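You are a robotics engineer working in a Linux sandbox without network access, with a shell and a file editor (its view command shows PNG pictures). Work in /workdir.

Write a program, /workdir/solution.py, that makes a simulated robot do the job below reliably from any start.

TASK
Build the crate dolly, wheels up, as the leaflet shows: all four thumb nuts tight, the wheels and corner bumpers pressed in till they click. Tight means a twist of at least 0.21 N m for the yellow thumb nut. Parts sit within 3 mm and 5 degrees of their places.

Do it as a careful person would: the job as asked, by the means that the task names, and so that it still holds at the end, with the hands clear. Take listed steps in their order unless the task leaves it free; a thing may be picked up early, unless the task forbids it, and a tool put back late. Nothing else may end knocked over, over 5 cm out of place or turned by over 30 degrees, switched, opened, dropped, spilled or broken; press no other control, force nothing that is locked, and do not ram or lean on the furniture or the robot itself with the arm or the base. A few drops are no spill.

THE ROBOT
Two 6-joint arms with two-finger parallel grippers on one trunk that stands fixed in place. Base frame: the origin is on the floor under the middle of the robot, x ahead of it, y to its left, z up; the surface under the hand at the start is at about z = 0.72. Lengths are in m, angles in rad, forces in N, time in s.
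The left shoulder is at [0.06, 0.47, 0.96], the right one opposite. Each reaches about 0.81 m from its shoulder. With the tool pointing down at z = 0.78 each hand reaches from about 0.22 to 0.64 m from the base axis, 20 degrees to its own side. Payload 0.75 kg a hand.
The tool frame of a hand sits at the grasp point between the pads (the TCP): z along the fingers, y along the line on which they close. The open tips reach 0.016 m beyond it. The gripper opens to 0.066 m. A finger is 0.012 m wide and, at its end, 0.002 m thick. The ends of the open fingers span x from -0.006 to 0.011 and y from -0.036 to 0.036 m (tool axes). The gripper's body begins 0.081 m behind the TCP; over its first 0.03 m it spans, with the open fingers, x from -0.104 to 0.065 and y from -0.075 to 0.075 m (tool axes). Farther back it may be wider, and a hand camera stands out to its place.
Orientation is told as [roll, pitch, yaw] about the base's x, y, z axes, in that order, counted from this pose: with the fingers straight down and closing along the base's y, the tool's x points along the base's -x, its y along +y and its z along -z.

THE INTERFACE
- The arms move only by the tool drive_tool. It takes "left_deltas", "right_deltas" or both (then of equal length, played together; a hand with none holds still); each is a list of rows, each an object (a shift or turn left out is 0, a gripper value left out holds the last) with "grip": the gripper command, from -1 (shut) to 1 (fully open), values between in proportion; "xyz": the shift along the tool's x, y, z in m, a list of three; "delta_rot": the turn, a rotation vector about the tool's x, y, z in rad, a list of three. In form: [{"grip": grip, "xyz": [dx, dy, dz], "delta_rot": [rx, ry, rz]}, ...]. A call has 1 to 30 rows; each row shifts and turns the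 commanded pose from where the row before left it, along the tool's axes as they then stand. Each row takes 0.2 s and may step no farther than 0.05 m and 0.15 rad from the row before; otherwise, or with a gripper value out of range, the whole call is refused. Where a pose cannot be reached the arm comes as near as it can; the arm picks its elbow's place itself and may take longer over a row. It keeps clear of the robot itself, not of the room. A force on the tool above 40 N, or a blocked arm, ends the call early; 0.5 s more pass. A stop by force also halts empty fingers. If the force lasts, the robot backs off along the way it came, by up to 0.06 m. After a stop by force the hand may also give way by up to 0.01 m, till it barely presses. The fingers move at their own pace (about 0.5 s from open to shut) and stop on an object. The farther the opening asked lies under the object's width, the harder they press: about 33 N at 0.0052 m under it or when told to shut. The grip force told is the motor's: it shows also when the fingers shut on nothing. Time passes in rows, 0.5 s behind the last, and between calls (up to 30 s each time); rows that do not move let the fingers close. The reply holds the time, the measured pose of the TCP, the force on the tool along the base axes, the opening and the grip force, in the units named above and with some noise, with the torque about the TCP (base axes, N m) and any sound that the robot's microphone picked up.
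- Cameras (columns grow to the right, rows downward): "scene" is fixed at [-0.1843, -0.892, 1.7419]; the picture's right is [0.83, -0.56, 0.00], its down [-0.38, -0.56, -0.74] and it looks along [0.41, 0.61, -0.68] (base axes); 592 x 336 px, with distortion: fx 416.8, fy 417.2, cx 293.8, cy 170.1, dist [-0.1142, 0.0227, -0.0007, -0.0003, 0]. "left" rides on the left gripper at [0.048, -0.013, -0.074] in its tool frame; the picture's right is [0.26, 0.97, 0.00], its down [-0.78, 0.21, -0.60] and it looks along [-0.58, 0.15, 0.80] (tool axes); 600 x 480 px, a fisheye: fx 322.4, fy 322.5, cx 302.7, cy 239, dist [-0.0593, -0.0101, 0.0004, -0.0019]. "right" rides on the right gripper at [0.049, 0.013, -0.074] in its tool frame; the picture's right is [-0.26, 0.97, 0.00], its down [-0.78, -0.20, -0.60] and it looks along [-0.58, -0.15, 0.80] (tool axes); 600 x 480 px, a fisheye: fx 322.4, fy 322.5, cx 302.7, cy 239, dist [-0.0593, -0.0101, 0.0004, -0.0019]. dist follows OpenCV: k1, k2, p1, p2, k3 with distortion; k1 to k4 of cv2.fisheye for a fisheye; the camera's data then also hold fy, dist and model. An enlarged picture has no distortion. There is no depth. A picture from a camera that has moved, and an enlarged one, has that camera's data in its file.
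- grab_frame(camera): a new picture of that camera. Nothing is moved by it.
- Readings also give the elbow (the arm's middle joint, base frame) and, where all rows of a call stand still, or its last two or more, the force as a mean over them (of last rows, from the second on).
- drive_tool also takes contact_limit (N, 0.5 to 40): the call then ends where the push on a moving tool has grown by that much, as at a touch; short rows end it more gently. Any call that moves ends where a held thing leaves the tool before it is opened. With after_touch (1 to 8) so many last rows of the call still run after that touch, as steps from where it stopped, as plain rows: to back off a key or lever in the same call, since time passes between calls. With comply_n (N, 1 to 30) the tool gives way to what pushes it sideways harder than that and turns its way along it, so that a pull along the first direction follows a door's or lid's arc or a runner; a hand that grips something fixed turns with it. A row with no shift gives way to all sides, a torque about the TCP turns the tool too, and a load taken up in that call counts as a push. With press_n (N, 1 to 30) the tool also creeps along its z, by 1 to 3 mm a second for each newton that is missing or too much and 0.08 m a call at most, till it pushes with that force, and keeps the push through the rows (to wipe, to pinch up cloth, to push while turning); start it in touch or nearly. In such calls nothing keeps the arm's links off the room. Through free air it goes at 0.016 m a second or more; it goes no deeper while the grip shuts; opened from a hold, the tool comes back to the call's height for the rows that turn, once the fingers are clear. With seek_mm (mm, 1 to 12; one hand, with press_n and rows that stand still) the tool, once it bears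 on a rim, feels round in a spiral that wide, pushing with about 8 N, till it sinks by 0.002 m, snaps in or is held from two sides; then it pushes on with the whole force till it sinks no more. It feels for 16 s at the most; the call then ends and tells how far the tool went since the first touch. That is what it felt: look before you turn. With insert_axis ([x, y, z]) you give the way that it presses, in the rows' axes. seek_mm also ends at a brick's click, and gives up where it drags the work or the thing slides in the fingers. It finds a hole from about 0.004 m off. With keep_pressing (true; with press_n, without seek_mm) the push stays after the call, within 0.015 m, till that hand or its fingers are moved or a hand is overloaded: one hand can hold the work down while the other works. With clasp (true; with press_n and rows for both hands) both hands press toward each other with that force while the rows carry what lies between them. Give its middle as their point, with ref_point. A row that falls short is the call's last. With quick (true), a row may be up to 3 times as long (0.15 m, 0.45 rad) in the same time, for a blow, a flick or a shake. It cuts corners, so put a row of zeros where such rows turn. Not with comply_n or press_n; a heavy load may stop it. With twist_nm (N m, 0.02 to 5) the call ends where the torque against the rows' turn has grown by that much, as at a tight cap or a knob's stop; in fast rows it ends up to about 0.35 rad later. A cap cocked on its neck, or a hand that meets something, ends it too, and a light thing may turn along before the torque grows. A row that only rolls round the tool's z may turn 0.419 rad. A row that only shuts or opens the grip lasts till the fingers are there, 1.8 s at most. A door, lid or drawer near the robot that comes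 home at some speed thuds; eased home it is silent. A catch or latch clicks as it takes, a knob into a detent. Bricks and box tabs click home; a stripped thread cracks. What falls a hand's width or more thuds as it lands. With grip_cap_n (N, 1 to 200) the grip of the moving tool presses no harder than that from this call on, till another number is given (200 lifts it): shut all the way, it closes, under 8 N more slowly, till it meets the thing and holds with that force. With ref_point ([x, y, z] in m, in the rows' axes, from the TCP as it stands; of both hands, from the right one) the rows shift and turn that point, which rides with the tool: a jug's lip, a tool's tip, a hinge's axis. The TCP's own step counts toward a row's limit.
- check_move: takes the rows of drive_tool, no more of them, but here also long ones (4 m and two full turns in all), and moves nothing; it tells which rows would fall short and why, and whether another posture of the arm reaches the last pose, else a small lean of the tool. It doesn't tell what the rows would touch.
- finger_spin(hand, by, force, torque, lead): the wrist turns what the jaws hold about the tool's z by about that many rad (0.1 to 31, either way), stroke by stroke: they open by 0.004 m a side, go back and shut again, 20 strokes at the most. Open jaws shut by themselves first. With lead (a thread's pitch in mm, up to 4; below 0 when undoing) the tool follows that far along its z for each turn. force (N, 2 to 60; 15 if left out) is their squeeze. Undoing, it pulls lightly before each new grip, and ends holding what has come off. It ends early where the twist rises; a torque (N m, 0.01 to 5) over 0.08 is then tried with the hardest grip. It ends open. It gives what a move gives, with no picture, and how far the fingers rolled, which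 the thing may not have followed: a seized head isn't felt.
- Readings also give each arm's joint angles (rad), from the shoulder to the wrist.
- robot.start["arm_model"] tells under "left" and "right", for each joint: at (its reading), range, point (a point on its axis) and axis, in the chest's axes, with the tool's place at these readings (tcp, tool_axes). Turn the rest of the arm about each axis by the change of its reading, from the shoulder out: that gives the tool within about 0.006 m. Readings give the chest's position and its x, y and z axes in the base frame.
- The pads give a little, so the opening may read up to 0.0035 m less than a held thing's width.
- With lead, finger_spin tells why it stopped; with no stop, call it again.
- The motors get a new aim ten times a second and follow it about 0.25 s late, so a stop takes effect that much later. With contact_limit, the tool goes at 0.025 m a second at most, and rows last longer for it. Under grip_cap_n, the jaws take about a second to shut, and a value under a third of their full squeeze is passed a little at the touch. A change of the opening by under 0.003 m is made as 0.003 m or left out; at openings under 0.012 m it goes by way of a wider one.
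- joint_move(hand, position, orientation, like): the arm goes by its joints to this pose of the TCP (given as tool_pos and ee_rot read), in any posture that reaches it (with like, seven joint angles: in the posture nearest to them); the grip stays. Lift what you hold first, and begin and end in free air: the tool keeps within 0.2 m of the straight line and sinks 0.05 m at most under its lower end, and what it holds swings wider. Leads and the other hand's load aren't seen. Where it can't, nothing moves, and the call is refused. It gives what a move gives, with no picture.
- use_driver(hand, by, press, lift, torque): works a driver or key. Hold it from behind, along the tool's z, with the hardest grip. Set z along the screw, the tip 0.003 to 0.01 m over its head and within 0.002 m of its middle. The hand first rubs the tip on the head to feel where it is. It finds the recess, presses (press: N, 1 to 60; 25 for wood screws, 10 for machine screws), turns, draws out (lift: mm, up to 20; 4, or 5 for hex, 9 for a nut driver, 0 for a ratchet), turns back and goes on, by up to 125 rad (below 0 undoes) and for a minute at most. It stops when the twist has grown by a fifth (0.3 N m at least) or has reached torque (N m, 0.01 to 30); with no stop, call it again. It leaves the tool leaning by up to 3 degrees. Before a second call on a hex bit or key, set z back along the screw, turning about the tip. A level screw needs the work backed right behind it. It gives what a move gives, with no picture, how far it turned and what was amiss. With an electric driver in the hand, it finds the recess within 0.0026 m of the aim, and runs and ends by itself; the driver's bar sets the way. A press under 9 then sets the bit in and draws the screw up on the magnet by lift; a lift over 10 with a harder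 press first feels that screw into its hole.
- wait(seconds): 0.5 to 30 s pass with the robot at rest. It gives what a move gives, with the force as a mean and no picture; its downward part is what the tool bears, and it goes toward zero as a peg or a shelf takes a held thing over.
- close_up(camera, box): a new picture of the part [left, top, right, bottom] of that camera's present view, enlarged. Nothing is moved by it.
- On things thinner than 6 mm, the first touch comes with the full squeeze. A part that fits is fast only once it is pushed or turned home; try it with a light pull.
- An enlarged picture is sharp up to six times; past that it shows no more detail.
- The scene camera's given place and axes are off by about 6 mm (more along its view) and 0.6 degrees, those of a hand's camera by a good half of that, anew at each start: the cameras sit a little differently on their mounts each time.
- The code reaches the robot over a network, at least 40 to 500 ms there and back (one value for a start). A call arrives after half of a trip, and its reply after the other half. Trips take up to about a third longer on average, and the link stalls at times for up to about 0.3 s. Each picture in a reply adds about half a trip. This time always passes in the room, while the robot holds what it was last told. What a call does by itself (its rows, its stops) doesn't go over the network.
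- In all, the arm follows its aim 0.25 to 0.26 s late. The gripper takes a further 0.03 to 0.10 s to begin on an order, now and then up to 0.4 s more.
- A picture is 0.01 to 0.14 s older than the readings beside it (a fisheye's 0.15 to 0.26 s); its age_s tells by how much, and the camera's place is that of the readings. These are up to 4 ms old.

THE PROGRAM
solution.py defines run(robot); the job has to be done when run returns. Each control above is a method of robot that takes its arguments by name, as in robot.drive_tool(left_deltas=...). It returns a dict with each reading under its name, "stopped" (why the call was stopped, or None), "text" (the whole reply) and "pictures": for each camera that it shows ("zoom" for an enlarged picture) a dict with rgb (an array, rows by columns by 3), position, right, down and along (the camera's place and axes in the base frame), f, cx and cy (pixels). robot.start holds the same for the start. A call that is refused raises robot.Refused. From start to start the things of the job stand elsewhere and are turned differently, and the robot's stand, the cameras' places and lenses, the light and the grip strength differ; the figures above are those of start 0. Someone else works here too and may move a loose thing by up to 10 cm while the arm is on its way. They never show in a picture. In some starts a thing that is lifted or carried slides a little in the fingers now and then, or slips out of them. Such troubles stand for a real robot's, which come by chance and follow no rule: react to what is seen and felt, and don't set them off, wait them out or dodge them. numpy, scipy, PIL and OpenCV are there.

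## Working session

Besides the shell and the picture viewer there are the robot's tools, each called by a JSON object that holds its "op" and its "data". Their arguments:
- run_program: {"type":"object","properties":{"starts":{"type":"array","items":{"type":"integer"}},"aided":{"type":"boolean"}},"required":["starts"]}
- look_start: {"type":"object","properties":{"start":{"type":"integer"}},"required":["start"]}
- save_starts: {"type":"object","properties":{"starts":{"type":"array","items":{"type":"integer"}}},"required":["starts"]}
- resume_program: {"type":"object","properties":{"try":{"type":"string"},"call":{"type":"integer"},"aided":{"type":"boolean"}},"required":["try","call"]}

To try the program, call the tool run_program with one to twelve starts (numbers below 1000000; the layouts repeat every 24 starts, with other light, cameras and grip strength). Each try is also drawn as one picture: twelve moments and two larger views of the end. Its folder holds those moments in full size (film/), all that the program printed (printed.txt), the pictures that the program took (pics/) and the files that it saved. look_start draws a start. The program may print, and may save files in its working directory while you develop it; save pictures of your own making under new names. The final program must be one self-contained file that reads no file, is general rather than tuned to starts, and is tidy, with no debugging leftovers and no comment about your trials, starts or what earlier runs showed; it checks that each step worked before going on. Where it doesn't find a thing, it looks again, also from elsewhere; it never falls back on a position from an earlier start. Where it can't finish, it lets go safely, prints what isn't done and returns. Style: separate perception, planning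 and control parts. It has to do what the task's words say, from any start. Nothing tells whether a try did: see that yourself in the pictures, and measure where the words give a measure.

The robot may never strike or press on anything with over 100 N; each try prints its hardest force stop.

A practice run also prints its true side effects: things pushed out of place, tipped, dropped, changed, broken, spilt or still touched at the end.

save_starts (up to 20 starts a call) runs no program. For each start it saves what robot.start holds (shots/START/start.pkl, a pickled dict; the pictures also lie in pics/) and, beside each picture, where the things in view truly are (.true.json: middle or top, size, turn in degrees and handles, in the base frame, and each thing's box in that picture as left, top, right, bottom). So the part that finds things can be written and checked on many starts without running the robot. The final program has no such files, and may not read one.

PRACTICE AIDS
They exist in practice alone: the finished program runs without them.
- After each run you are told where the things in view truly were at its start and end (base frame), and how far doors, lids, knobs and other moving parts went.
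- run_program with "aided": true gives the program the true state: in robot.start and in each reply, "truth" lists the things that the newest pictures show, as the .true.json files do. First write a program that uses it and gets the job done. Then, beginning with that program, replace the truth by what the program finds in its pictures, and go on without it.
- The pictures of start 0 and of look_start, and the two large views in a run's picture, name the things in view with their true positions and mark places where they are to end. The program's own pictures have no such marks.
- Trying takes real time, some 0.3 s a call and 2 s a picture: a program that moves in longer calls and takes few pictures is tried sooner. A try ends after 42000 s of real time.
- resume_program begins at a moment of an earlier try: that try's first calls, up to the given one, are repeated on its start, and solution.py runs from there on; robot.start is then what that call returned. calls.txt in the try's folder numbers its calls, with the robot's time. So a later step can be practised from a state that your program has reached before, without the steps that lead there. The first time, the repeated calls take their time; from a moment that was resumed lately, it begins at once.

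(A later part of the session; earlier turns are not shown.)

```bash
cd /workdir; cat src/p10_job.py; cat src/p4b_world.py
```

```text
from p9_work import *
from devlog import checkpoint  #D
from contextlib import suppress
# ======================================================================
# The job
# ======================================================================

class Scout(Skill):
    """Looks over the table from above."""

    PLACES = [(0.02, 0.12), (None, 0.10), (None, 0.30), (None, 0.50),
              (0.04, 0.50), (0.02, 0.30), (0.17, 0.30), (0.18, 0.50)]
    STANCES = [(0.22, 0.0), (0.19, 0.9), (0.26, -0.9), (0.2, 2.2)]
    MOST_LOOKS = 40

    def points(self, side):
        """Points to look at on one side: over the mat, beside it, and along the table's front."""
        x, y = self.world.mat[:2, 3]
        sign = 1 if side == "left" else -1
        return [np.array([TABLE_LOW[0] + 0.1 if ahead is None else x + ahead, y + sign * aside, MAT_TOP])
                for ahead, aside in self.PLACES]

    def view(self, point, kinds=KINDS[1:], thorough=False, away=0.24, swing=0.0):
        """Scan the table round a point with a hand that can see there; gives the places worth a closer look."""
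        point = np.r_[point[:2], max(MAT_TOP, self.world.ground(point))]
        nearer = self.rig.hands["left" if point[1] > self.world.mat[1, 3] else "right"]
        for hand in (nearer, nearer.other):
            tool = viewpoint(hand, point, away, swing)
            if tool is not None:
                hand.grip(FULL_WIDTH)
                lack = 14 * MM - Relief(self.world).gaps(tool, hand_points(hand), Relief.WIDE)
                self.mover.travel(hand, within_reach(hand.chain, shifted(tool, max(lack, 0) * EZ)))
                return self.sight.scan(self.sight.look(hand), kinds, point if thorough else None)
        return []

    def survey(self):
        for side in ("right", "left"):
            for point in self.points(side):
                with suppress(Trouble):
                    self.view(point)

    def search(self, kind, attempt):
        """Look for a missing part, outwards from where one was seen last, and at each attempt from another side."""
        on_deck = [self.world.deck[:3, 3] + (0.06 * sx, 0.1 * sy, 0) for sx, sy in CORNERS]
        points = self.points("left") + self.points("right") + on_deck
        if kind in self.world.last_seen:
            points.insert(0, self.world.last_seen[kind])
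        missing, seen = self.world.missing(kind), []
        while points and self.world.missing(kind) >= missing:
            seen.append(points.pop(0))
            with suppress(Trouble):
                for hint in self.view(seen[-1], [kind], True, *self.STANCES[attempt % len(self.STANCES)]):
                    planned = np.array(seen + points)[:, :2]
                    if len(planned) < self.MOST_LOOKS and np.linalg.norm(planned - hint[:2], axis=1).min() > 0.04:
                        note("  hint", hint * 1000)  #D
                        points.append(hint)
            points.sort(key=lambda point: distance(point[:2], seen[0][:2]) + 0.7 * distance(point[:2], seen[-1][:2]))
        return self.world.missing(kind) < missing

    def find_deck(self):
        """Look for the deck from above: near where it was, and then wherever its colour shows."""
        views = [self.sight.grab("scene")]
        self.world.deck_found = True
        for side, hand in self.rig.hands.items():
            self.mover.travel(hand, viewpoint(hand, self.points(side)[0], 0.3))
            views.append(self.sight.take(hand))
            self.sight.anchor(views[-1], "mat")
            if self.sight.regain_deck(views[-1], self.world.deck):
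                return
        deck = find_deck(views)
        resting = self.world.mat @ resting_deck((inverse(self.world.mat) @ deck)[:2, 3])
        guess = twisted(resting, np.r_[0, 0, 0, 0, 0, turn_vector(deck @ inverse(resting))[2]])
        if not self.sight.regain_deck(views[-1], guess):
            raise Trouble("the deck does not show")


class Job:
    MOST_STEPS, MOST_TROUBLES, MOST_IMPASSES, PATIENCE = 200, 40, 7, 6

    def __init__(self, robot):
        self.rig = Rig(robot)
        self.world = World(self.rig.belief)
        self.sight = Sight(self.rig, self.world)
        self.mover = Mover(self.rig, self.world)
        self.planner = Planner(self.rig.hands, self.world)
        self.scout, self.carrying, self.nudging, self.screwing, self.pressing, self.shifting = (
            skill(self.rig, self.world, self.sight, self.mover)
            for skill in (Scout, Carrying, Nudging, Screwing, Pressing, Shifting))
        self.searches, self.troubles, self.troubles_in_a_row, self.unloadings = Counter(), [], 0, 0

    def begin(self):
        self.sight.place_deck_and_mat(self.rig.robot.start["pictures"])
        for hand in self.rig.hands.values():
            hand.restart()
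        self.scout.survey()

    def build(self):
        for _ in range(self.MOST_STEPS):
            if not self.world.stages() or len(self.troubles) >= self.MOST_TROUBLES:
                return
            checkpoint(self)  #D
            step = None
            try:
                if self.tidy_up() or self.regain_bearings() or self.find_missing():
                    continue
                step, self.unloadings = self.planner.next_step(self.world.stages()), 0
                note("STEP", describe(step))  #D
                if step:
                    self.planner.nudges += isinstance(step, Nudge)
                    self.skill_for(step).run(step)
                    if getattr(step, "seat", None):
                        self.planner.impasses = self.troubles_in_a_row = 0
                elif self.planner.impasses < self.MOST_IMPASSES:
                    self.reconsider()
                else:
                    return
            except (Trouble, ValueError) as trouble:
                note("TROUBLE", trouble, "" if isinstance(trouble, Trouble) else __import__("traceback").format_exc())  #D
                self.troubles.append(str(trouble))
                self.troubles_in_a_row += 1
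                if step:
                    self.planner.blame(step)

    def skill_for(self, step):
        if isinstance(step, Fasten):
            return self.screwing if step.seat.kind == "nut" else self.pressing
        return {Carry: self.carrying, Nudge: self.nudging, Shift: self.shifting}[type(step)]

    def reconsider(self):
        """With no step in sight: look anew, in turn at the parts that are needed and at the whole table."""
        self.planner.relent()
        if self.planner.impasses % 2:
            for part in self.world.loose():
                part.score *= 0.8
            for part in self.world.loose(self.world.stages()[0][0].kind):
                self.scout.view(self.world.frame(part)[:3, 3], [part.kind], True, 0.2)
        else:
            for part in self.world.loose():
                self.world.forget(part)
            self.searches.clear()
            self.scout.survey()

    def tidy_up(self):
        """Deal with what a failed step has left: a lost load, a lost deck, a load that is still held."""
        for hand in self.rig.hands.values():
            if hand.load and not hand.holds_load():
                self.world.lose(hand.load)
                hand.load = None
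                return True
        if not self.world.deck_found:
            self.scout.find_deck()
            return True
        for hand in self.rig.hands.values():
            if hand.load:
                self.unload(hand)
                return True
        return False

    def unload(self, hand):
        """Put the load down at a free spot; failing that twice, just where it is."""
        self.unloadings += 1
        step = self.planner.spot_for_load(hand) if self.unloadings < 3 else None
        if step:
            self.carrying.put_down(hand, step.spot)
        else:
            self.carrying.abandon(hand)

    def regain_bearings(self):
        """After many troubles without progress, learn anew where the hands and the things are."""
        if self.troubles_in_a_row < self.PATIENCE:
            return False
        note("AFRESH")  #D
        self.troubles_in_a_row = 0
        self.sight.start_afresh()
        self.scout.survey()
        return True

    def find_missing(self):
        """Look for parts that are not accounted for; for those of later steps only once."""
        needed = self.world.stages()[0][0].kind
        for kind in KINDS:
            if self.world.missing(kind) > 0 and self.searches[kind] < (4 if kind == needed else 1):
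                note("SEARCH", kind, self.searches[kind])  #D
                self.searches[kind] += 1
                if self.scout.search(kind, self.searches[kind] - 1):
                    self.searches[kind] = 0
                return True
        return False

    def finish(self):
        """Let go of what is still held, and take the hands clear."""
        for hand in self.rig.hands.values():
            with suppress(Trouble):
                if hand.load:
                    self.carrying.abandon(hand)
                self.mover.park(hand)

    def report(self):
        undone = [str(seat) for seat in self.world.seats if not seat.done]
        print("Not done: " + ", ".join(undone) if undone else "The dolly is built.")
        for seat in self.world.seats:
            if seat.done and seat.kind == "nut":
                print(f"The {seat} was tightened with {max(seat.part.twists):.2f} N m.")
            if seat.silent_presses >= Pressing.MOST_PRESSES:
                print(f"The {seat} was pressed with full force, but not heard to click.")
        for trouble, count in Counter(self.troubles).items():
            print(f"Setback ({count} x): {trouble}.")


def describe(step):  #D
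    if isinstance(step, Carry):  #D
        return "carry %s %s %s grip %d cost %.1f to %s" % (step.hand.side, step.part.kind, step.part.local[:3, 3] * 1000, GRIPS[step.part.kind].index(step.grip), step.cost, step.seat.name if step.seat else (step.spot.carrier, step.spot.local[:3, 3] * 1000))  #D
    return "fasten %s %s %s cost %.1f" % (step.hand.side, step.seat.kind, step.seat.name, step.cost) if isinstance(step, Fasten) else str(step)  #D


def run(robot):
    cv2.setNumThreads(1)
    job = Job(robot)
    try:
        job.begin()
        job.build()
    finally:
        job.finish()
        job.report()
from p0_base import *
from p1b_kit import *
# ======================================================================
# The state of the job: parts, seats, and what carries them
# ======================================================================

KINDS = ("brace", "fork", "nut", "wheel", "bumper")
UNFASTENED = {"brace": 0.0, "fork": 0.0, "nut": 7.5 * MM, "wheel": 1 * MM, "bumper": 4.5 * MM}
COUNTS = {"brace": 2, "fork": 4, "nut": 4, "wheel": 4, "bumper": 4}


class Part:
    """A part at a pose on the mat or the deck, or in a hand."""

    def __init__(self, kind, carrier, local, score=0.0):
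        self.kind, self.carrier, self.local, self.score = kind, carrier, local, score
        self.seat, self.width, self.jaws, self.regrips = None, 0.0, FULL_WIDTH, 0
        self.twists, self.tumbled, self.absences = [], False, 0

    @property
    def held(self):
        return self.carrier not in ("mat", "deck")

    @property
    def shape(self):
        return held_shape(self.kind, self.jaws) if self.held else SHAPES[self.kind]


class Seat:
    """A place on the deck for a part."""

    carrier = "deck"

    def __init__(self, kind, name, local):
        self.kind, self.name, self.local = kind, name, local
        self.part, self.done, self.leeway, self.silent_presses = None, False, 0.0, 0
        self.is_handle = kind == "bumper" and local[0, 3] < 0

    def __str__(self):
        return f"{self.name} {self.kind}"

    def misfit(self, local):
        """How far a part at this pose on the deck is from the seat: sideways, upwards, and in angle."""
        shift, axes = local[:3, 3] - self.local[:3, 3], self.local[:3, :3].T @ local[:3, :3]
        lean, yaw = angle_between(axes[:, 2], EZ), math.atan2(axes[1, 0], axes[0, 0])
        lean = min(lean, math.pi - lean) if self.kind == "wheel" else lean
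        yaw = {"brace": wrapped(yaw, math.pi), "fork": yaw}.get(self.kind, 0)
        return math.hypot(*shift[:2]), shift[2], math.hypot(lean, yaw)

    def holds(self, local, slack=1.0):
        """Whether a part at this pose is on the seat, if not yet fastened."""
        aside, rise, angle = self.misfit(local)
        return max(aside, -rise) < 3 * MM * slack and rise < UNFASTENED[self.kind] + 2.5 * MM and angle < 0.12 * slack


def make_seats():
    rows = {1: "far", -1: "near"}
    seats = [Seat("brace", rows[sx], pose((sx * ROW, 0, 0))) for sx in rows]
    for sx, sy in CORNERS:
        name = rows[sx] + (" left" if sy > 0 else " right")
        fork = Seat("fork", name, pose((sx * ROW, sy * PIN, BRACE_THICKNESS), about_z((1 - sy) * math.pi / 2)))
        seats += [fork,
                  Seat("nut", name, pose((sx * ROW, sy * STUD, BRACE_THICKNESS + PLATE_THICKNESS))),
                  Seat("wheel", name, fork.local @ pose((0, 0, AXLE_HEIGHT), Z_TO_X)),
                  Seat("bumper", name, pose((sx * PEG_X, sy * PEG_Y, 0)))]
    return seats


class World:
    def __init__(self, belief):
        self.belief = belief
        self.parts = []
        self.seats = make_seats()
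        self.last_seen, self.dropped, self.absent = {}, set(), []
        self.deck_found = True

    @property
    def mat(self):
        return self.belief.frames["mat"]

    @property
    def deck(self):
        return self.belief.frames["deck"]

    def carrier_frame(self, carrier):
        if carrier in self.belief.frames:
            return self.belief.frames[carrier]
        return self.belief.true_tool(carrier, self.belief.angles[carrier])

    def frame(self, part):
        return self.carrier_frame(part.carrier) @ part.local

    def put(self, part, frame, carrier=None):
        part.carrier = carrier or ("deck" if self.over_deck(frame[:3, 3]) else "mat")
        part.local = inverse(self.carrier_frame(part.carrier)) @ frame

    def forget(self, part):
        self.unseat(part)
        self.parts.remove(part)
        self.last_seen[part.kind] = self.frame(part)[:3, 3]

    def lose(self, part):
        """Forget a part that may have fallen."""
        self.forget(part)
        self.dropped.add(part.kind)

    def miss(self, part):
        """Forget a part that the hand did not find in its place."""
        self.forget(part)
        part.absences += 1
        self.absent.append(part)

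    def is_at(self, part, kind, frame):
        middles = carry(frame, MIDDLES[kind]), carry(self.frame(part), MIDDLES[kind])
        return part.kind == kind and distance(*middles) < 15 * MM

    def seat(self, part, seat, rise=0.0):
        part.carrier, part.local = "deck", shifted(seat.local, rise * EZ)
        part.seat, seat.part, seat.done = seat, part, seat.kind in ("brace", "fork")
        if not self.wants(part.kind):
            self.parts = [other for other in self.parts if other.seat or other.kind != part.kind]

    def wants(self, kind):
        return any(seat.kind == kind and not seat.part for seat in self.seats)

    def unseat(self, part):
        if part.seat:
            part.seat.part, part.seat.done, part.seat = None, False, None

    def missing(self, kind):
        return COUNTS[kind] - sum(part.kind == kind for part in self.parts)

    def loose(self, kind=None):
        return [part for part in self.parts if not (part.seat or part.held) and kind in (None, part.kind)]

    def stages(self):
        """The open seats in the leaflet's order; last come the near pegs, by which the deck is moved."""
        stages = [[seat for seat in self.seats if (seat.kind, seat.is_handle, seat.done) == (kind, last, False)]
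                  for kind in KINDS for last in (False, True)]
        return [seats for seats in stages if seats]

    def over_deck(self, points):
        local = carry(inverse(self.deck), points)
        return (np.abs(local[..., :2]) < DECK_HALF).all(-1)

    def over_mat(self, points, margin=0.0):
        return (np.abs(carry(inverse(self.mat), points)[..., :2]) < MAT_HALF + margin).all(-1)

    def ground(self, points):
        """The height of the table, the mat or the deck under these points."""
        flat = np.asarray(points)[..., :2]
        deck, mat = (top[2, 3] - (flat - top[:2, 3]) @ top[:2, 2] / top[2, 2] for top in (self.deck, self.mat))
        level = np.concatenate([flat, mat[..., None]], -1)
        return np.where(self.over_deck(level), deck, mat - MAT_THICKNESS * ~self.over_mat(level))

    def body(self, thing, margin=-0.3 * MM, weight=1.0):
        if thing in ("mat", "deck"):
            return Body(SHAPES[thing], self.belief.frames[thing], margin, weight)
        return Body(thing.shape, self.frame(thing), margin, weight)

    def bodies(self, margin=0.0, without=()):
        return [self.body(thing, margin) for thing in ("deck", *self.parts) if thing not in without]
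```

```bash
cd /workdir; cat src/p8_plan.py
```

```text
from p7_room import *
from p5_hand import *
from collections import Counter, namedtuple
# ======================================================================
# Planning: poses and ways for the hands
# ======================================================================

HOVER = 45 * MM
LONGEST = 0.597
MOST_ROLL = {"brace": 0.65, "nut": 0.4}


def strain(chain, tools, slack=0.0):
    """How awkward each pose is for the arm; endless where the arm cannot take it."""
    q, stretch = chain.solve(tools), chain.stretch(tools)
    lean = np.arccos(np.clip(-tools[..., 2, 2], -1, 1))
    cost = ((lean / (30 * DEG)) ** 2 + 0.5 * q[..., 3] ** 2 + 1.5 * ramp(stretch, 0.575, LONGEST)
            + ramp(stretch, 0.26, 0.18) + ramp(np.abs(q[..., 5]), 2.2, 2.9)
            + ramp(q[..., 4], 0.6, 0.3) + ramp(q[..., 4], 1.9, 2.1))
    hovering = np.linalg.norm(chain.wrist(tools) + HOVER * EZ, axis=-1)
    possible = (chain.allows(q, 0.06 - 12 * slack) & (np.maximum(stretch, hovering - 3 * MM) < LONGEST + slack)
                & (np.abs(q[..., 3]) < 1.7 + 25 * slack) & (lean < 66 * DEG + 25 * slack))
    return np.where(possible, cost, np.inf)


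def pose_costs(hand, kind, tools, fingers, relief, slack=0.0):
    """The cost of coming straight down to each of these poses; the slack eases the limits."""
    level = np.abs(tools[..., 2, 1]) < MOST_ROLL.get(kind, 0.25) + 20 * slack
    costs = np.where(level, strain(hand.chain, tools, slack), np.inf)
    left = np.isfinite(costs)
    gaps = relief.gaps(tools[left], BODY_POINTS[hand.side], Relief.WIDE)
    costs[left] += np.where(gaps < 9 * MM - 1.5 * slack, np.inf, 2 * ramp(gaps, 22 * MM, 9 * MM))
    left = np.isfinite(costs)
    costs[left] += relief.crowding(tools[left], fingers, 0.5 * MM - slack)
    return costs


def grip_costs(hand, kind, frame, relief, grips=None, slack=0.0, turns=SYMMETRIES):
    """For a part at this pose: the cost of each grip (rows) in each turn about the part (columns)."""
    grips = grips or GRIPS[kind]
    tools = frame @ turns[kind] @ np.array([grip.tool for grip in grips])[:, None]
    costs = np.empty(tools.shape[:2])
    for width in {grip.width for grip in grips}:
        rows = [k for k, grip in enumerate(grips) if grip.width == width]
        costs[rows] = pose_costs(hand, kind, tools[rows], grips[rows[0]].fingers, relief, slack)
    return costs + [[grip.cost] for grip in grips]


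def place_costs(hand, kind, world, place, relief, grips=None, slack=0.0):
    """The grip costs at a seat or a spot; over a corner of the deck the camera sees most if it looks inwards."""
    costs = grip_costs(hand, kind, world.carrier_frame(place.carrier) @ place.local, relief, grips, slack)
    if kind == "bumper" and isinstance(place, Seat):
        costs += 0.8 * (1 + SYMMETRIES[kind][:, :2, 0] @ unit(np.sign(place.local[:2, 3])))
    return costs


def within_reach(chain, tool):
    """The pose, drawn towards the shoulder if it is too far out."""
    return shifted(tool, -unit(chain.wrist(tool)) * max(0, chain.stretch(tool) - LONGEST - 3 * MM))


def hand_points(hand):
    """In the tool's axes: points on the hand and on what it holds."""
    load = [carry(hand.load.local, PART_POINTS[hand.load.kind])] if hand.load else []
    return np.vstack([finger_points(hand.width), BODY_POINTS[hand.side], *load])


def route(hand, start, goal, relief):
    """Poses that take the hand and its load from start to goal, no higher than they must be; or None."""
    chain = hand.chain
    first, last = chain.solve(start), chain.solve(goal)
    count = math.ceil(max(np.abs(last - first).max() / 0.11, np.linalg.norm(goal[:3, 3] - start[:3, 3]) / 0.03, 1))
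    shares = np.linspace(0, 1, count + 1)
    points, margin = hand_points(hand), 28 * MM if hand.load and hand.load.kind == "brace" else 14 * MM
    for bow in (0, 0.06, 0.12, -0.06):
        tools = np.array([chain.forward(first + share * (last - first)) for share in shares])
        tools[:, :3, 3] = np.linspace(start[:3, 3], goal[:3, 3], count + 1)
        tools[:, 0, 3] -= bow * np.sin(math.pi * shares)
        lacks = np.maximum(margin - relief.gaps(tools, points, Relief.WIDE), 0)
        rises = [lacks[max(0, k - 2):k + 3].max() for k in range(count + 1)]
        tools = [within_reach(chain, shifted(tool, rise * EZ)) for tool, rise in zip(tools, rises)]
        tools = [*line(start, tools[0], 0.02)[:-1], *tools, *line(tools[-1], goal, 0.015)]
        q = chain.solve(np.array(tools))
        if max(rises) < 0.16 and chain.allows(q, -0.05).all() and np.abs(np.diff(q, axis=0)).max() < 0.5:
            return tools


def viewpoint(hand, point, distance=0.24, swing=0.0):
    """A pose from which the hand's camera has the point in plain view; or None."""
    away = point - hand.chain.shoulder
    for pitch in range(0, 41, 10):
        tool = tool_pose((0.5 * math.atan2(away[1], away[0]) + swing) / DEG, pitch)
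        tool[:3, 3] = point - tool[:3, :3] @ (distance * about_y(-20 * DEG)[:, 2] + hand.mount[:3, 3])
        if hand.chain.stretch(tool) < 0.59 and hand.chain.allows(hand.chain.solve(tool), 0.1):
            return tool


# ======================================================================
# Planning: where the deck stands while the hands work on it
# ======================================================================

BLOCK_EDGE = BLOCK_X + BLOCK_HALF[0]
HOME = tuple(DECK_HOME[:2, 3])
NEAR_STATION = 12 * MM
STATIONS = [(x * MM, y * MM) for x in (40, 18, -50, -72, -94, -135) for y in range(-55, 56, 11)]


def lifted_deck(station, tilt):
    """On the mat: the deck's pose with its near edge raised."""
    return pose((station[0] + DECK_HALF[0], station[1], 0), about_y(tilt)) @ pose((-DECK_HALF[0], 0, DECK_THICKNESS))


def resting_deck(station):
    """On the mat: the deck lies flat, or with its near part on the braces' blocks, or wholly on them."""
    if station[0] < BLOCK_EDGE:
        return pose((*station, BLOCK_HEIGHT + SLAB))
    rise = (BLOCK_HEIGHT + SLAB - DECK_THICKNESS) * (station[0] - DECK_HALF[0] < BLOCK_EDGE)
    return lifted_deck(station, rise / (station[0] + DECK_HALF[0] - BLOCK_EDGE))


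def clearances(points, start, end, extent):
    """How far the deck stays from these points of the mat, at each moment of its way between two stations."""
    offsets = points[:, None, :2] - np.linspace(start, end, 12)
    return np.maximum(extent[0] - offsets, offsets - extent[1]).max(-1).min(0)


def peg_hold(hand, pitch):
    """On the deck: the tool round the near peg on its side."""
    return tool_pose(0, pitch, (-PEG_X, math.copysign(PEG_Y, hand.chain.shoulder[1]), 2 * MM))


def clear_of_trunk(hand, tool):
    x, _, z = carry(tool, BODY_POINTS[hand.side]).T
    return np.maximum(x - TRUNK_FRONT, z - TRUNK_TOP).min() > 6 * MM


def peg_pitch(hands, decks):
    """A pitch with which these hands can hold their pegs with the deck at these poses; or None."""
    for pitch in (8, 0, -8, -15, -22):
        tools = [(hand, deck @ peg_hold(hand, pitch)) for hand in hands for deck in decks]
        if all(clear_of_trunk(hand, tool) and strain(hand.chain, tool, 2 * MM) < np.inf for hand, tool in tools):
            return pitch


def unease(hands, seat, mat, station):
    """How hard the work on a seat is with the deck at this station."""
    if seat.is_handle:
        return 0.0 if distance(station, HOME) < NEAR_STATION else np.inf
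    deck = mat @ resting_deck(station)
    tools = deck @ seat.local @ PLAIN_GRIPS[seat.kind]
    cost = min(strain(hand.chain, tools).min() + 1.5 * (seat.local[1, 3] * hand.chain.shoulder[1] < 0)
               for hand in hands.values())
    if seat.kind == "nut":
        tools = deck @ seat.local @ SPINNING_POSES
        cost = 0.5 * min(cost, 1.5) + min(strain(hand.chain, tools).min() for hand in hands.values())
    overhang = BLOCK_EDGE - station[0] - seat.local[0, 3]
    if overhang > 0.055:
        return np.inf if seat.kind in ("nut", "wheel") else cost + 0.4
    return 0.7 * cost + 0.3 * (overhang > 0.01) if seat.kind == "wheel" else cost


# ======================================================================
# Planning: the next step of the job
# ======================================================================

Carry = namedtuple("Carry", "cost hand part grip turn seat spot")
Fasten = namedtuple("Fasten", "cost hand seat tool peg_pitch")
Nudge = namedtuple("Nudge", "cost hand part start end")
Shift = namedtuple("Shift", "station pitch")
Spot = namedtuple("Spot", "carrier local plain", defaults=[False])

PRESS_OPENINGS = {"wheel": 22 * MM, "bumper": 0.0}


def spinning_pose(yaw):
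    """From the nut's underside: the pads round the nut, and the middle of the wrist on its axis."""
    return tool_pose(yaw, math.asin(TIP_MIDDLE / (Chain.HAND + TIP)) / DEG, (0, 0, 5.5 * MM))


def pressing_poses(kind):
    """From the part's origin, in the deck's axes: the fingertips' lowest corners on its top."""
    top = BUMPER_HEIGHT if kind == "bumper" else math.sqrt(WHEEL_RADIUS ** 2 - (PRESS_OPENINGS[kind] / 2) ** 2)
    yaws = range(0, 360, 10) if kind == "bumper" else [base + yaw for base in (0, 180) for yaw in range(-30, 31, 10)]
    tools = [(tool_pose(yaw, pitch, (0, 0, top)), pitch) for yaw in yaws for pitch in range(-24, 49, 6)]
    return np.array([shifted(tool, -4.9 * MM * np.sign(pitch) * tool[:3, 0]) for tool, pitch in tools])


def make_spots(kind):
    """Places where a part may be put down for a while; the plain ones lie in a grid on the mat."""
    if kind == "brace":
        return ([Spot("deck", pose(millimetres((-12, y, 4)))) for y in (-90, -65, -40, 0, 40, 65, 90)]
                + [Spot("deck", pose(millimetres((-116, 0, 0))))]
                + [Spot("mat", pose(millimetres((0, y, 0)), about_z(math.pi / 2))) for y in (-385, -245, 245, 385)])
    spots = [Spot("mat", pose((x * MM, y * MM, AXLE_REACH * (kind == "wheel")), about_z(yaw * DEG)), True)
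             for x in range(-140, 141, 40) for y in range(-385, 386, 55)
             for yaw in range(0, 360, 45 if kind == "fork" else 360)]
    if kind == "wheel":
        spots += [Spot("mat", pose((*middle, WHEEL_RADIUS), about_z(math.pi / 2) @ Z_TO_X)) for middle in CHOCKS]
        return spots + [Spot("deck", pose((-14 * MM, y * MM, WHEEL_RADIUS), Z_TO_X)) for y in (-60, -20, 20, 60)]
    if kind == "fork":
        return spots + [Spot("deck", pose(millimetres((-14, y, 4)), about_z(yaw)))
                        for y in (-100, -50, 0, 50, 100) for yaw in (0, math.pi)]
    return spots + [Spot("deck", pose(millimetres((-109, y, 0)))) for y in (-75, -25, 25, 75)]


def side_spots(kind, radius):
    """Places where a round part may stand on its rim, halfway through being turned over."""
    return [Spot("mat", pose((x * MM, y * MM, radius), about_z(yaw * DEG) @ Z_TO_X) @ pose(-MIDDLES[kind]), True)
            for x in (-110, -30, 50) for y in range(-385, 386, 55) for yaw in range(0, 360, 45)]


SPOTS = {kind: make_spots(kind) for kind in KINDS}
SIDE_SPOTS = {"nut": side_spots("nut", 14.7 * MM), "bumper": side_spots("bumper", 18 * MM)}
SPINNING_POSES = np.array([spinning_pose(yaw) for yaw in range(0, 360, 30)])
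PRESSING_POSES = {kind: pressing_poses(kind) for kind in PRESS_OPENINGS}


def cheapest(steps):
    return min((step for step in steps if step and step.cost < np.inf), key=lambda step: step.cost, default=None)


class Planner:
    """Chooses each step anew from the state of the world; what has failed before costs more."""

    EXTRA_CARRY, SKEWED, EASY, HOPELESS = 3.5, 5.0, 1.8, 16.0
    MOST_REGRIPS, MOST_NUDGES = 4, 14

    def __init__(self, hands, world):
        self.hands, self.world = hands, world
        self.failures = Counter()
        self.target, self.nudges, self.impasses, self.may_improvise = None, 0, 0, False

    @property
    def slack(self):
        return min(self.impasses, 3) * MM

    def relent(self):
        """With no step in sight: forgive what has failed, and allow grips with less room."""
        self.impasses += 1
        self.may_improvise = self.impasses > 1
        self.failures.clear()
        self.world.absent.clear()
        for part in self.world.loose():
            part.regrips = 0

    def blame(self, step):
        if isinstance(step, Carry):
            row = GRIPS[step.part.kind].index(step.grip)
            self.failures.update([(step.part, row), (step.part, row, step.turn), (step.seat, row)])
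        elif isinstance(step, Fasten):
            self.failures[step.seat, step.hand] += 1
        elif isinstance(step, Shift):
            self.failures[step.station,] += 1
            self.target = None

    @property
    def station(self):
        return tuple((inverse(self.world.mat) @ self.world.deck)[:2, 3])

    def pick_costs(self, hand, part, relief):
        costs = grip_costs(hand, part.kind, self.world.frame(part), relief, slack=self.slack, turns=PICK_TURNS)
        costs[:, len(SYMMETRIES[part.kind]):] += self.SKEWED
        for key, count in self.failures.items():
            if key[0] is part:
                costs[key[1:]] += count
        return costs

    def seat_costs(self, hand, seat, relief):
        """The cost of each grip at this seat; far seats go first, as parts on the near ones would be in the way."""
        costs = place_costs(hand, seat.kind, self.world, seat, relief, slack=self.slack).min(1)
        costs += (seat.local[0, 3] < 0) * (3 if seat.kind == "wheel" else 1)
        return costs + [self.failures[seat, row] for row in range(len(costs))]

    def carry(self, hand, part, picks, puts, seat=None, spot=None):
        picks = picks[:, :len(SYMMETRIES["brace"])] if seat and seat.kind == "brace" else picks
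        totals = picks.min(1) + puts
        best = totals.argmin()
        return Carry(totals[best] + 2 * ramp(part.score, 0.7, 0.4), hand, part, GRIPS[part.kind][best],
                     picks[best].argmin(), seat, spot)

    def free_spots(self, kind, spots, relief, way):
        """Of these spots, those with room for such a part, off this way of the deck."""
        def cost(spot):
            points = carry(spot.local, PART_POINTS[kind])[:, :2]
            if spot.carrier == "deck":
                return max(0, (np.abs(points) - DECK_HALF).max()) / (30 * MM)
            fits = (np.abs(points) < MAT_HALF - 4 * MM).all() and clearances(points, *way, extent).min() > 25 * MM
            return 1.0 * (spot.plain and kind == "wheel") if fits else np.inf

        extent, points = self.extent(), PART_POINTS[kind]
        spots = [spot for spot in spots if cost(spot) < np.inf]
        frames = np.array([self.world.carrier_frame(spot.carrier) @ spot.local for spot in spots]).reshape(-1, 4, 4)
        costs = relief.crowding(frames, points, (-3 if kind == "wheel" else -0.7) * MM) + [*map(cost, spots)]
        costs += 4 * (relief.gaps(frames, points, Relief.WIDE) < -5 * MM) * [spot.carrier == "mat" for spot in spots]
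        return [(spot, frame, cost) for spot, frame, cost in zip(spots, frames, costs) if cost < np.inf]

    def put_down(self, part, relief, onward, way):
        """The best carry to a free spot, counting what comes after; or else a step that turns the part over."""
        if part.kind == "fork" and part.local[2, 2] < 0.5:
            return self.tip_over(part, relief)
        return (self.carry_to_spot(part, SPOTS[part.kind], 48 if part.kind == "fork" else 12, relief, onward, way)
                or self.carry_to_spot(part, SIDE_SPOTS.get(part.kind, ()), 64, relief, onward, way))

    def carry_to_spot(self, part, spots, count, relief, onward, way):
        spots, steps, known = self.free_spots(part.kind, spots, relief, way), [], {}
        for hand in self.hands.values():
            picks = self.pick_costs(hand, part, relief)
            for k in self.promising(hand, spots, count) if picks.min() < np.inf else ():
                spot, frame, crowding = spots[k]
                if k not in known:
                    known[k] = {h: grip_costs(h, part.kind, frame, relief).min(1) for h in self.hands.values()}
                steps.append(self.carry(hand, part, picks, known[k][hand] + crowding + onward(known[k]), spot=spot))
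        return cheapest(steps)

    def promising(self, hand, spots, count):
        """The special spots, and of the plain ones some in easy reach of this hand and some between the hands."""
        places = np.array([frame[:2, 3] for _, frame, _ in spots]).reshape(-1, 2)
        crowding = 0.1 * np.array([cost for _, _, cost in spots])
        reaches = {h: np.linalg.norm(places - h.chain.shoulder[:2], axis=1) for h in self.hands.values()}
        return {*(k for k, (spot, _, _) in enumerate(spots) if not spot.plain),
                *np.argsort(np.abs(reaches[hand] - 0.42) + crowding)[:count],
                *np.argsort(np.max(list(reaches.values()), axis=0) + crowding)[:count // 2]}

    def nudge(self, part, relief, pushes):
        """The best of these pushes with the shut fingers, each given by its cost, its point and its way."""
        steps, crowded = [], Relief(self.world)
        for cost, point, way in pushes if self.nudges < self.MOST_NUDGES else ():
            tips = point + np.outer((-9 * MM, 22 * MM), unit(way * (1, 1, 0)))
            tools = np.array([[tool_pose(yaw, pitch, end) for end in tips]
                              for yaw in range(0, 360, 20) for pitch in range(0, 41, 10)])
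            for hand in self.hands.values():
                costs = pose_costs(hand, part.kind, tools, finger_points(0), relief).sum(1)
                costs += 5 * (crowded.gaps(tools[:, 0], finger_points(0), Relief.TIGHT) < 0)
                start, end = inverse(self.world.frame(part)) @ tools[costs.argmin()]
                steps.append(Nudge(2 * self.EXTRA_CARRY + cost + costs.min(), hand, part, start, end))
        return cheapest(steps)

    def tip_over(self, fork, relief):
        """A push that tips a fork over which lies on its side or on its cheeks."""
        frame = self.world.frame(fork)
        if abs(frame[2, 0]) > 0.7:
            pushes = [((math.copysign(9.3, frame[2, 0]), -32, 3), -frame[:3, 2])]
        else:
            pushes = [((16.3 * side, -10, 7), -side * frame[:3, 0]) for side in (1, -1)]
        return self.nudge(fork, relief, [(0, carry(frame, millimetres(point)), way) for point, way in pushes])

    def shove(self, part):
        """A push on the top of a part that takes it towards more room on the mat."""
        relief, points = Relief(self.world, [part]), carry(self.world.frame(part), PART_POINTS[part.kind])
        level = points[:, 2].max() - min(0.45 * np.ptp(points[:, 2]), 14 * MM)
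        top, pushes = points[points[:, 2] > level], []
        middle = np.r_[top[:, :2].mean(0), level]
        for way in circle(1, 0, 12):
            moved = points + 22 * MM * way
            cost = -relief.gaps(np.eye(4), moved, Relief.ROOMY) / (3 * MM) + 5 * (1 - self.world.over_mat(moved).mean())
            pushes.append((cost, middle + ((top - middle) @ way).min() * way, way))
        return self.nudge(part, relief, pushes)

    def spot_for_load(self, hand):
        """The nearest spot at which the hand can put down what it holds, as it holds it; or None."""
        relief, part = Relief(self.world), hand.load
        grips = [Grip(inverse(part.local), hand.width)]
        for spots in (SPOTS[part.kind], SIDE_SPOTS.get(part.kind, ())):
            step = cheapest(Carry(grip_costs(hand, part.kind, frame, relief, grips).min() + crowding
                                  + 5 * distance(frame[:3, 3], hand.tool[:3, 3]), hand, part, grips[0], 0, None, spot)
                            for spot, frame, crowding in self.free_spots(part.kind, spots, relief, (self.station,) * 2))
            if step:
                return step

    def put_away(self, part, way):
        def onward(costs):
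            return 0.5 * min(cost.min() for cost in costs.values()) if part.kind != "brace" else 0

        return self.put_down(part, Relief(self.world, [part]), onward, way)

    def robbery(self, part, seat):
        """The cost of taking a part across the deck from a side that needs it."""
        side = np.sign(part.local[1, 3])
        needed = sum(other.kind == part.kind and not other.part and other.local[1, 3] * side > 0
                     for other in self.world.seats)
        spare = sum(other.local[1, 3] * side > 0 for other in self.world.loose(part.kind)) - needed
        return 1.5 * self.EXTRA_CARRY * (part.carrier == "mat" and seat.local[1, 3] * side < 0 and spare < 1)

    def bring(self, parts, seats):
        """The best carry of one of these parts towards one of these seats: straight there, or by way of a new grip."""
        options = []
        for part in parts:
            relief = Relief(self.world, [part])
            puts = {hand: {seat: self.seat_costs(hand, seat, relief) for seat in seats} for hand in self.hands.values()}
            steps = []
            for hand in self.hands.values():
                picks = self.pick_costs(hand, part, relief)
                steps += [self.carry(hand, part, picks, costs + self.robbery(part, seat), seat)
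                          for seat, costs in puts[hand].items()]
            onward = {hand: np.min([costs + self.robbery(part, seat) for seat, costs in puts[hand].items()], axis=0)
                      for hand in puts}
            options.append((part, relief, onward, cheapest(steps)))
        direct = cheapest(option[3] for option in options)
        if direct and direct.cost < 2 * self.EXTRA_CARRY:
            return direct
        return cheapest([direct] + [self.put_down(
            part, relief, lambda costs: self.EXTRA_CARRY + min((costs[h] + puts[h]).min() for h in puts),
            (self.station,) * 2) for part, relief, puts, _ in options if part.regrips < self.MOST_REGRIPS])

    def spin(self, hand, seat):
        """Turning a nut, best with the other hand on a peg that is far enough from it."""
        costs = strain(hand.chain, self.world.deck @ seat.local @ SPINNING_POSES)
        apart = seat.local[1, 3] * hand.chain.shoulder[1] > 0
        pitch = peg_pitch([hand.other], [self.world.deck]) if apart and self.failures[seat, hand] < 2 else None
        return Fasten(costs.min() + (pitch is None) + self.failures[seat, hand], hand, seat, None, pitch)

    def press(self, hand, seat):
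        """Pressing a part home, best so that the push does not load the weak joint of the forearm."""
        poses, fingers = PRESSING_POSES[seat.kind], finger_points(PRESS_OPENINGS[seat.kind])
        tools = self.world.deck @ pose(seat.local[:3, 3]) @ poses
        costs = pose_costs(hand, seat.kind, tools, fingers, Relief(self.world, [seat.part]))
        for k in np.flatnonzero(np.isfinite(costs)):
            costs[k] += (hand.chain.jacobian(hand.chain.solve(tools[k]))[2, 3] / 0.015) ** 2
        return Fasten(costs.min() + self.failures[seat, hand], hand, seat, poses[costs.argmin()], None)

    def fasten(self, seat):
        return cheapest((self.spin if seat.kind == "nut" else self.press)(hand, seat) for hand in self.hands.values())

    def blocks(self, part, seat):
        """Whether a loose part lies on a seat or close to it."""
        points = carry(self.world.deck @ seat.local, PART_POINTS[seat.kind])
        return part.carrier == "deck" and self.world.body(part).distance(points).min() < 4 * MM

    def work(self, seats):
        """The best step on these seats with the deck where it is; what lies in their way goes first."""
        empty = [seat for seat in seats if not seat.part]
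        for part in self.world.loose():
            if any(self.blocks(part, seat) for seat in seats) and part.regrips < self.MOST_REGRIPS:
                step = empty and part.kind == empty[0].kind and self.bring([part], empty)
                step = step or self.put_away(part, (self.station,) * 2)
                if step and step.cost < self.HOPELESS:
                    return step
        step = cheapest(self.fasten(seat) for seat in seats if seat.part)
        return step or (self.bring(self.world.loose(empty[0].kind), empty) if empty else None)

    def extent(self):
        """The corners of the deck with the loose parts that ride on it."""
        points = np.vstack([-DECK_HALF, DECK_HALF, *(carry(part.local, PART_POINTS[part.kind])[:, :2]
                                                     for part in self.world.loose() if part.carrier == "deck")])
        return points.min(0), points.max(0)

    def in_the_way(self, station):
        """The parts on the mat that the deck would come too close to, and those that it would take out of reach."""
        def hinders(part):
            if part.carrier == "deck":
                return self.reaches(part, self.station) and not self.reaches(part, station)
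            gaps = clearances(carry(part.local, PART_POINTS[part.kind]), self.station, station, extent)
            return gaps.min() < min(14 * MM, gaps[0] - 1 * MM)

        extent = self.extent()
        return [part for part in self.world.loose() if hinders(part)]

    def shifting_pitch(self, station):
        return peg_pitch(self.hands.values(), (self.world.deck, self.world.mat @ resting_deck(station)))

    def worth(self, station, stages):
        """How much of the job can be done in its order at this station, less what it takes to get there."""
        worth = -2.0 * len(self.in_the_way(station)) - 6 * np.abs(np.subtract(station, HOME)).sum()
        for seats in stages:
            costs = np.array([unease(self.hands, seat, self.world.mat, station) for seat in seats])
            worth += np.maximum(3 - costs, 0).sum()
            if costs.max() > self.EASY:
                break
        return worth

    def shift(self, station, parts):
        """The next step that takes the deck to this station, with these parts in its way."""
        self.target = station
        if not parts:
            return Shift(station, self.shifting_pitch(station))
        if all(part.regrips < self.MOST_REGRIPS for part in parts):
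            return cheapest(self.put_away(part, (self.station, station)) for part in parts)

    def reaches(self, part, station):
        """Whether a hand can get at a part that rides on the deck, with the deck at this station."""
        frame = self.world.mat @ resting_deck(station) @ part.local
        tools = frame @ SYMMETRIES[part.kind][:, None] @ np.array([grip.tool for grip in GRIPS[part.kind]])
        return any(np.isfinite(strain(hand.chain, tools)[np.abs(tools[..., 2, 1]) < 0.25]).any()
                   for hand in self.hands.values())

    def can_shift(self, station):
        return distance(station, self.station) > NEAR_STATION and self.shifting_pitch(station) is not None

    def move_deck(self, stages, helps):
        """The next step that takes the deck to the best of the stations that help; or None."""
        stations = [station for station in STATIONS
                    if self.failures[station,] < 2 and helps(station) and self.can_shift(station)]
        stuck = {part for part in self.world.loose() if part.regrips >= self.MOST_REGRIPS}
        for station in sorted(stations, key=lambda station: -self.worth(station, stages)):
            parts = self.in_the_way(station)
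            step = stuck.isdisjoint(parts) and self.shift(station, parts)
            if step:
                return step
            stuck.update(parts if stuck.isdisjoint(parts) else ())
        self.target = None

    def is_stuck(self, part):
        relief = Relief(self.world, [part])
        return all(self.pick_costs(hand, part, relief).min() == np.inf for hand in self.hands.values())

    def make_room(self, part):
        """A step that takes a close neighbour away from this part; or None."""
        points = carry(self.world.frame(part), PART_POINTS[part.kind])
        return cheapest(self.put_away(other, (self.station,) * 2) for other in self.world.loose()
                        if other is not part and self.world.body(other).distance(points).min() < 25 * MM)

    def improvise(self, stages):
        """Once for each impasse, and each time in another way: change something, so that a step may open up."""
        def serves(station):
            return any(unease(self.hands, seat, self.world.mat, station) < self.EASY for seat in stages[0])

        if not self.may_improvise:
            return None
        self.may_improvise = False
        needed, stuck = self.world.loose(stages[0][0].kind), list(filter(self.is_stuck, self.world.loose()))
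        parts = [part for part in needed if part in stuck] or stuck or needed
        remedies = [lambda: cheapest(map(self.make_room, parts)), lambda: cheapest(map(self.shove, parts)),
                    lambda: self.move_deck(stages, serves)]
        return next(filter(None, (remedies[(self.impasses + 1 + k) % 3]() for k in range(3))), None)

    def next_step(self, stages):
        """The next step towards the open seats, given stage by stage; or None if there is none."""
        def eases_work(station):
            return any(unease(self.hands, seat, self.world.mat, station) < min(self.EASY - 0.2, cost - 0.4)
                       for seat, cost in costs.items())

        def fetches_part(station):
            return any(self.reaches(part, station) and not self.reaches(part, self.station)
                       for part in self.world.loose(stages[0][0].kind) if part.carrier == "deck")

        step = self.target and self.can_shift(self.target) and self.shift(self.target, self.in_the_way(self.target))
        if step:
            return step
        self.target = None
        costs = {seat: unease(self.hands, seat, self.world.mat, self.station) for seat in stages[0]}
        return (self.work([seat for seat in stages[0] if costs[seat] < self.EASY])
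                or self.move_deck(stages, eases_work)
                or self.work([seat for seat in stages[0] if costs[seat] < np.inf])
                or self.move_deck(stages, fetches_part)
                or self.improvise(stages))
```

```bash
cd /workdir; cat tmp/off.py; cat tmp/t_y.py; cat src/p4_belief.py; ls runs/037_start144 | head -30
```

```text
import sys,glob,pickle,json,time
sys.path.insert(0,'/workdir/src'); sys.path.insert(0,'/workdir/tmp')
from p10_job import *
import devlog
from xlog import load
from dev import overlay
from mont import montage
from t_zoom import pics
from t_h23 import clean
cv2.setNumThreads(1)
class Fake:
    def grab_frame(s,camera): return {'pictures':{camera:s.pic}}
def pic(f):
    p=json.load(open(f[:-4]+'.json')); p['rgb']=cv2.imread(f)[:,:,::-1].copy(); return p
def talk(on=True): devlog.S.f=sys.stdout if on else None
def upgrade(job):
    for p in job.world.parts: p.__dict__.setdefault('tumbled',False); p.__dict__.setdefault('jaws',.066); p.__dict__.setdefault('absences',0)
    job.world.__dict__.setdefault('dropped',set()); job.world.__dict__.setdefault('absent',[]); job.rig.__dict__.setdefault('clicked',False)
    job.planner.__dict__.setdefault('impasses',round(job.planner.__dict__.pop('slack',0)*1000)); job.planner.__dict__.setdefault('may_improvise',False)
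    for h in job.rig.hands.values():
        if not hasattr(h,"drift"): h.drift=np.zeros(3); h.trim=np.zeros((2,6))
    job.sight.__dict__.setdefault("gains",{c:np.ones(3) for c in ("left","right","scene")})
    return job
def views(run,first,last,look=True):
    d='/workdir/runs/'+run; P=pics(run) if glob.glob(d+'/pics/*') else {}
    cks=[int(f[-8:-4]) for f in glob.glob(d+'/s[0-9]*.pkl')]
    k=max(c for c in cks if c<first); job=upgrade(pickle.load(open(d+'/s%04d.pkl'%k,'rb'))); job.rig.robot=r=Fake()
    for n,name,kw,rep,t in load(d):
        if k<n<=last:
            if name=='grab_frame':
                if kw['camera']=='scene': continue
                r.pic=pic(P[n]) if P else dict(rep['pictures'][kw['camera']],rgb=clean(d,n))
                if r.pic['rgb'] is None: continue
                v=job.sight.look(job.rig.hands[kw['camera']])
                if n>=first: yield n,job,v
            elif 'left_width' in rep: job.rig.read(rep)
def at(run,call):
    return list(views(run,call,call))[-1][1:]
def over(view,kind,frame): return overlay(view,[Body(SHAPES[kind],frame)],())
def tilt(f): return angle_between(f[:3,2],EZ)/DEG
from off import *
def held_views(run,first,last):
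    """replay with the brace in the hand"""
    d='/workdir/runs/'+run; P=pics(run)
    job=upgrade(pickle.load(open(d+'/s%04d.pkl'%first,'rb'))); job.rig.robot=r=Fake()
    step=job.planner.next_step(job.world.stages()); h,part=step.hand,step.part
    for n,name,kw,rep,t in load(d):
        if first<n<=last:
            if name=='grab_frame':
                r.pic=pic(P[n])
                if h.load:
                    v=job.sight.take(h); yield n,job,v
                v=job.sight.look(h)
                if h.load: job.sight.locate_load(v,1.5)
                else: job.sight.locate(v,part,3)
            elif 'left_width' in rep:
                job.rig.read(rep)
                if not h.load and h.squeeze>20:
                    job.world.put(part,job.world.frame(part)@PICK_TURNS['brace'][step.turn],h.side); h.load=part; part.width=step.grip.width
if __name__=='__main__':
  ims=[]
  for n,job,v in held_views('037_start144',64,87):
    fit=job.sight.fit_carrier(v,'deck',3);W=job.world
    seated=[p for p in W.parts if p.seat]
    bodies=[W.body('deck'),*(W.body(p,weight=.4) for p in seated)];others=W.bodies(2.5*MM,without=('deck',*seated))
    C=np.linalg.inv(fit.information)
    print(n,fit.twist*1000,'data only',C@fit.evidence*1000,'sd',np.sqrt(np.diag(C))*1000,'prior',np.sqrt(np.diag(job.rig.belief.spread('right','deck',fit.pivot)))*1000)
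    o=Outline(v,bodies,others); rates=np.einsum('ni,nij->nj',o.normals,o.flow(fit.pivot))[:,1]*MM
    im=np.uint8(255*(cv2.resize(v.rgb[:,:,::-1],None,fx=8,fy=8,interpolation=cv2.INTER_CUBIC)/255.)**.6)
    for p,rt,w in zip(o.pixels,rates,o.weights):
        cv2.circle(im,(int(p[0]*8+4),int(p[1]*8+4)),3,(0,0,255) if abs(rt)>.05 else (0,255,0),-1)
        if abs(rt)>.05 and n==82: print('   ',p,'%.2f'%rt,w)
    ims.append(np.hstack([im[8*245:8*305,8*275:8*335],im[8*160:8*220,8*505:8*565],im[8*130:8*190,8*540:8*600]]))
  cv2.imwrite('a.png',np.vstack(ims[:2]))
from p0_base import *
from p2_kin import *
from p1b_kit import *
from p3_view import *
# ======================================================================
# Perception: where the hands, the mat and the deck truly are
# ======================================================================

class Belief:
    """A Kalman filter over the errors of both arms' readings and the poses of the mat and deck.

    An arm's error is an offset of each joint, a give in proportion to its load,
    and a small rest that is forgotten as the joint moves on.
    """

    OFFSET = np.array([15, 15, 25, 25, 30, 25]) * 1e-3
    GIVE = np.array([0, 15, 15, 15, 15, 0]) * 1e-3
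    REST = np.array([1.5, 1.5, 2, 2.5, 2.5, 2.5]) * 1e-3
    MEMORY = 0.4
    NUDGE = np.array([0.5, 0.5, 0.1, 0.3, 0.5, 2]) * 1e-3
    BLUR = np.array([0.15, 0.15, 0.15, 0.6, 0.6, 0.6]) * 1e-3

    def __init__(self, chains):
        self.chains = chains
        self.slots = {"left": slice(0, 18), "right": slice(18, 36), "mat": slice(36, 42), "deck": slice(42, 48)}
        self.errors = {side: np.zeros((3, 6)) for side in chains}
        self.angles = {}
        self.frames = {}
        self.covariance = np.diag(np.r_[np.tile(np.r_[self.OFFSET, self.GIVE, self.REST], 2), np.zeros(12)] ** 2)

    def weights(self, side, q):
        return np.array([np.ones(6), self.chains[side].loads(q), np.ones(6)])

    def error(self, side, q):
        return (self.errors[side] * self.weights(side, q)).sum(0)

    def true_tool(self, side, q):
        return self.chains[side].forward(q + self.error(side, q))

    def reading_for(self, side, tool):
        """The joint readings at which the tool truly has this pose."""
        q = self.chains[side].solve(tool)
        return q - self.error(side, q)

    def follow(self, side, q):
        """Forget the rest of the error as far as the arm has moved."""
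        kept = np.exp(-np.linalg.norm(q - self.angles.get(side, q)) / self.MEMORY)
        self.angles[side] = q
        rest = np.arange(48)[self.slots[side]][12:]
        self.errors[side][2] *= kept
        self.covariance[rest] *= kept
        self.covariance[:, rest] *= kept
        self.covariance[rest, rest] += (1 - kept ** 2) * self.REST ** 2

    def place(self, name, frame, spread):
        slot = self.slots[name]
        self.frames[name] = frame
        self.covariance[slot] = self.covariance[:, slot] = 0
        self.loosen(name, spread)

    def loosen(self, name, spread):
        slot = self.slots[name]
        self.covariance[slot, slot] += np.diag(np.square(spread))

    def loosen_about(self, name, pivot, angle):
        """The thing may have turned about an upright axis through the pivot."""
        twist = angle * np.r_[np.cross(EZ, self.frames[name][:3, 3] - pivot), EZ]
        self.covariance[self.slots[name], self.slots[name]] += np.outer(twist, twist)

    def tie(self, name, leader, shares):
        """Make a thing's pose as unsure as that of another, and wrong in the same way."""
        own, other = self.slots[name], self.slots[leader]
        common = np.diag(shares) @ self.covariance[other, other]
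        self.covariance[own, own] += common
        self.covariance[own, other] = self.covariance[other, own] = common

    def rates(self, side, name, pivot):
        """How the thing seems to move about the pivot, to the hand's camera, with each unknown."""
        q = self.angles[side]
        _, points, axes = self.chains[side].links(q)
        joints = np.vstack([np.cross(axes, pivot - points).T, axes.T])
        rates = np.zeros((6, 48))
        rates[:, self.slots[side]] = -np.hstack([joints * w for w in self.weights(side, q)])
        if name:
            own = np.eye(6)
            own[:3, 3:] = np.cross(np.eye(3), pivot - self.frames[name][:3, 3]).T
            rates[:, self.slots[name]] = own
        return rates

    def doubted(self, side, name, doubt):
        """The covariance, widened for an arm that has jumped or a deck that has been nudged."""
        extra = np.zeros(48)
        extra[self.slots[side]][12:] = self.REST
        extra[self.slots["deck"]] = self.NUDGE * (name == "deck")
        return self.covariance + np.diag(np.square(doubt * extra))

    def spread(self, side, name, pivot, doubt=0):
        rates = self.rates(side, name, pivot)
        return rates @ self.doubted(side, name, doubt) @ rates.T + np.diag(self.BLUR ** 2)

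    def learn(self, side, name, fit):
        """Take in what a fit tells, with as much doubt as its surprise calls for."""
        def likelihood(doubt):
            prior = self.spread(side, name, fit.pivot, doubt)
            mix = np.eye(6) + fit.information @ prior
            return fit.evidence @ prior @ np.linalg.solve(mix, fit.evidence) - np.linalg.slogdet(mix)[1]

        doubt = max((0, 1, 2, 4, 8), key=lambda d: likelihood(d) - 3 * math.log2(1 + d))
        rates = self.rates(side, name, fit.pivot)
        mix = np.eye(6) + fit.information @ self.spread(side, name, fit.pivot, doubt)
        self.covariance = self.doubted(side, name, doubt)
        gain = self.covariance @ rates.T @ np.linalg.inv(mix)
        step = gain @ fit.evidence
        self.covariance -= gain @ fit.information @ rates @ self.covariance
        self.covariance = (self.covariance + self.covariance.T) / 2
        for key in self.errors:
            self.errors[key] += step[self.slots[key]].reshape(3, 6)
        for key in self.frames:
            self.frames[key] = twisted(self.frames[key], step[self.slots[key]])
        return doubt
calls.txt
film
film.png
log.pkl
o0007_brace1.jpg
o0007_fork2.jpg
o0009_brace3.jpg
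o0009_fork4.jpg
o0009_nut5.jpg
o0011_nut6.jpg
o0015_bumper0.jpg
o0015_fork7.jpg
o0015_nut9.jpg
o0015_wheel8.jpg
o0017_bumper1.jpg
o0017_wheel2.jpg
o0024_brace3.jpg
o0024_fork4.jpg
o0026_brace5.jpg
o0026_fork6.jpg
o0026_nut7.jpg
o0030_bumper8.jpg
o0030_nut9.jpg
o0030_wheel0.jpg
o0032_bumper3.jpg
o0032_fork1.jpg
o0032_fork2.jpg
o0032_nut4.jpg
o0034_wheel5.jpg
o0036_bumper6.jpg
```

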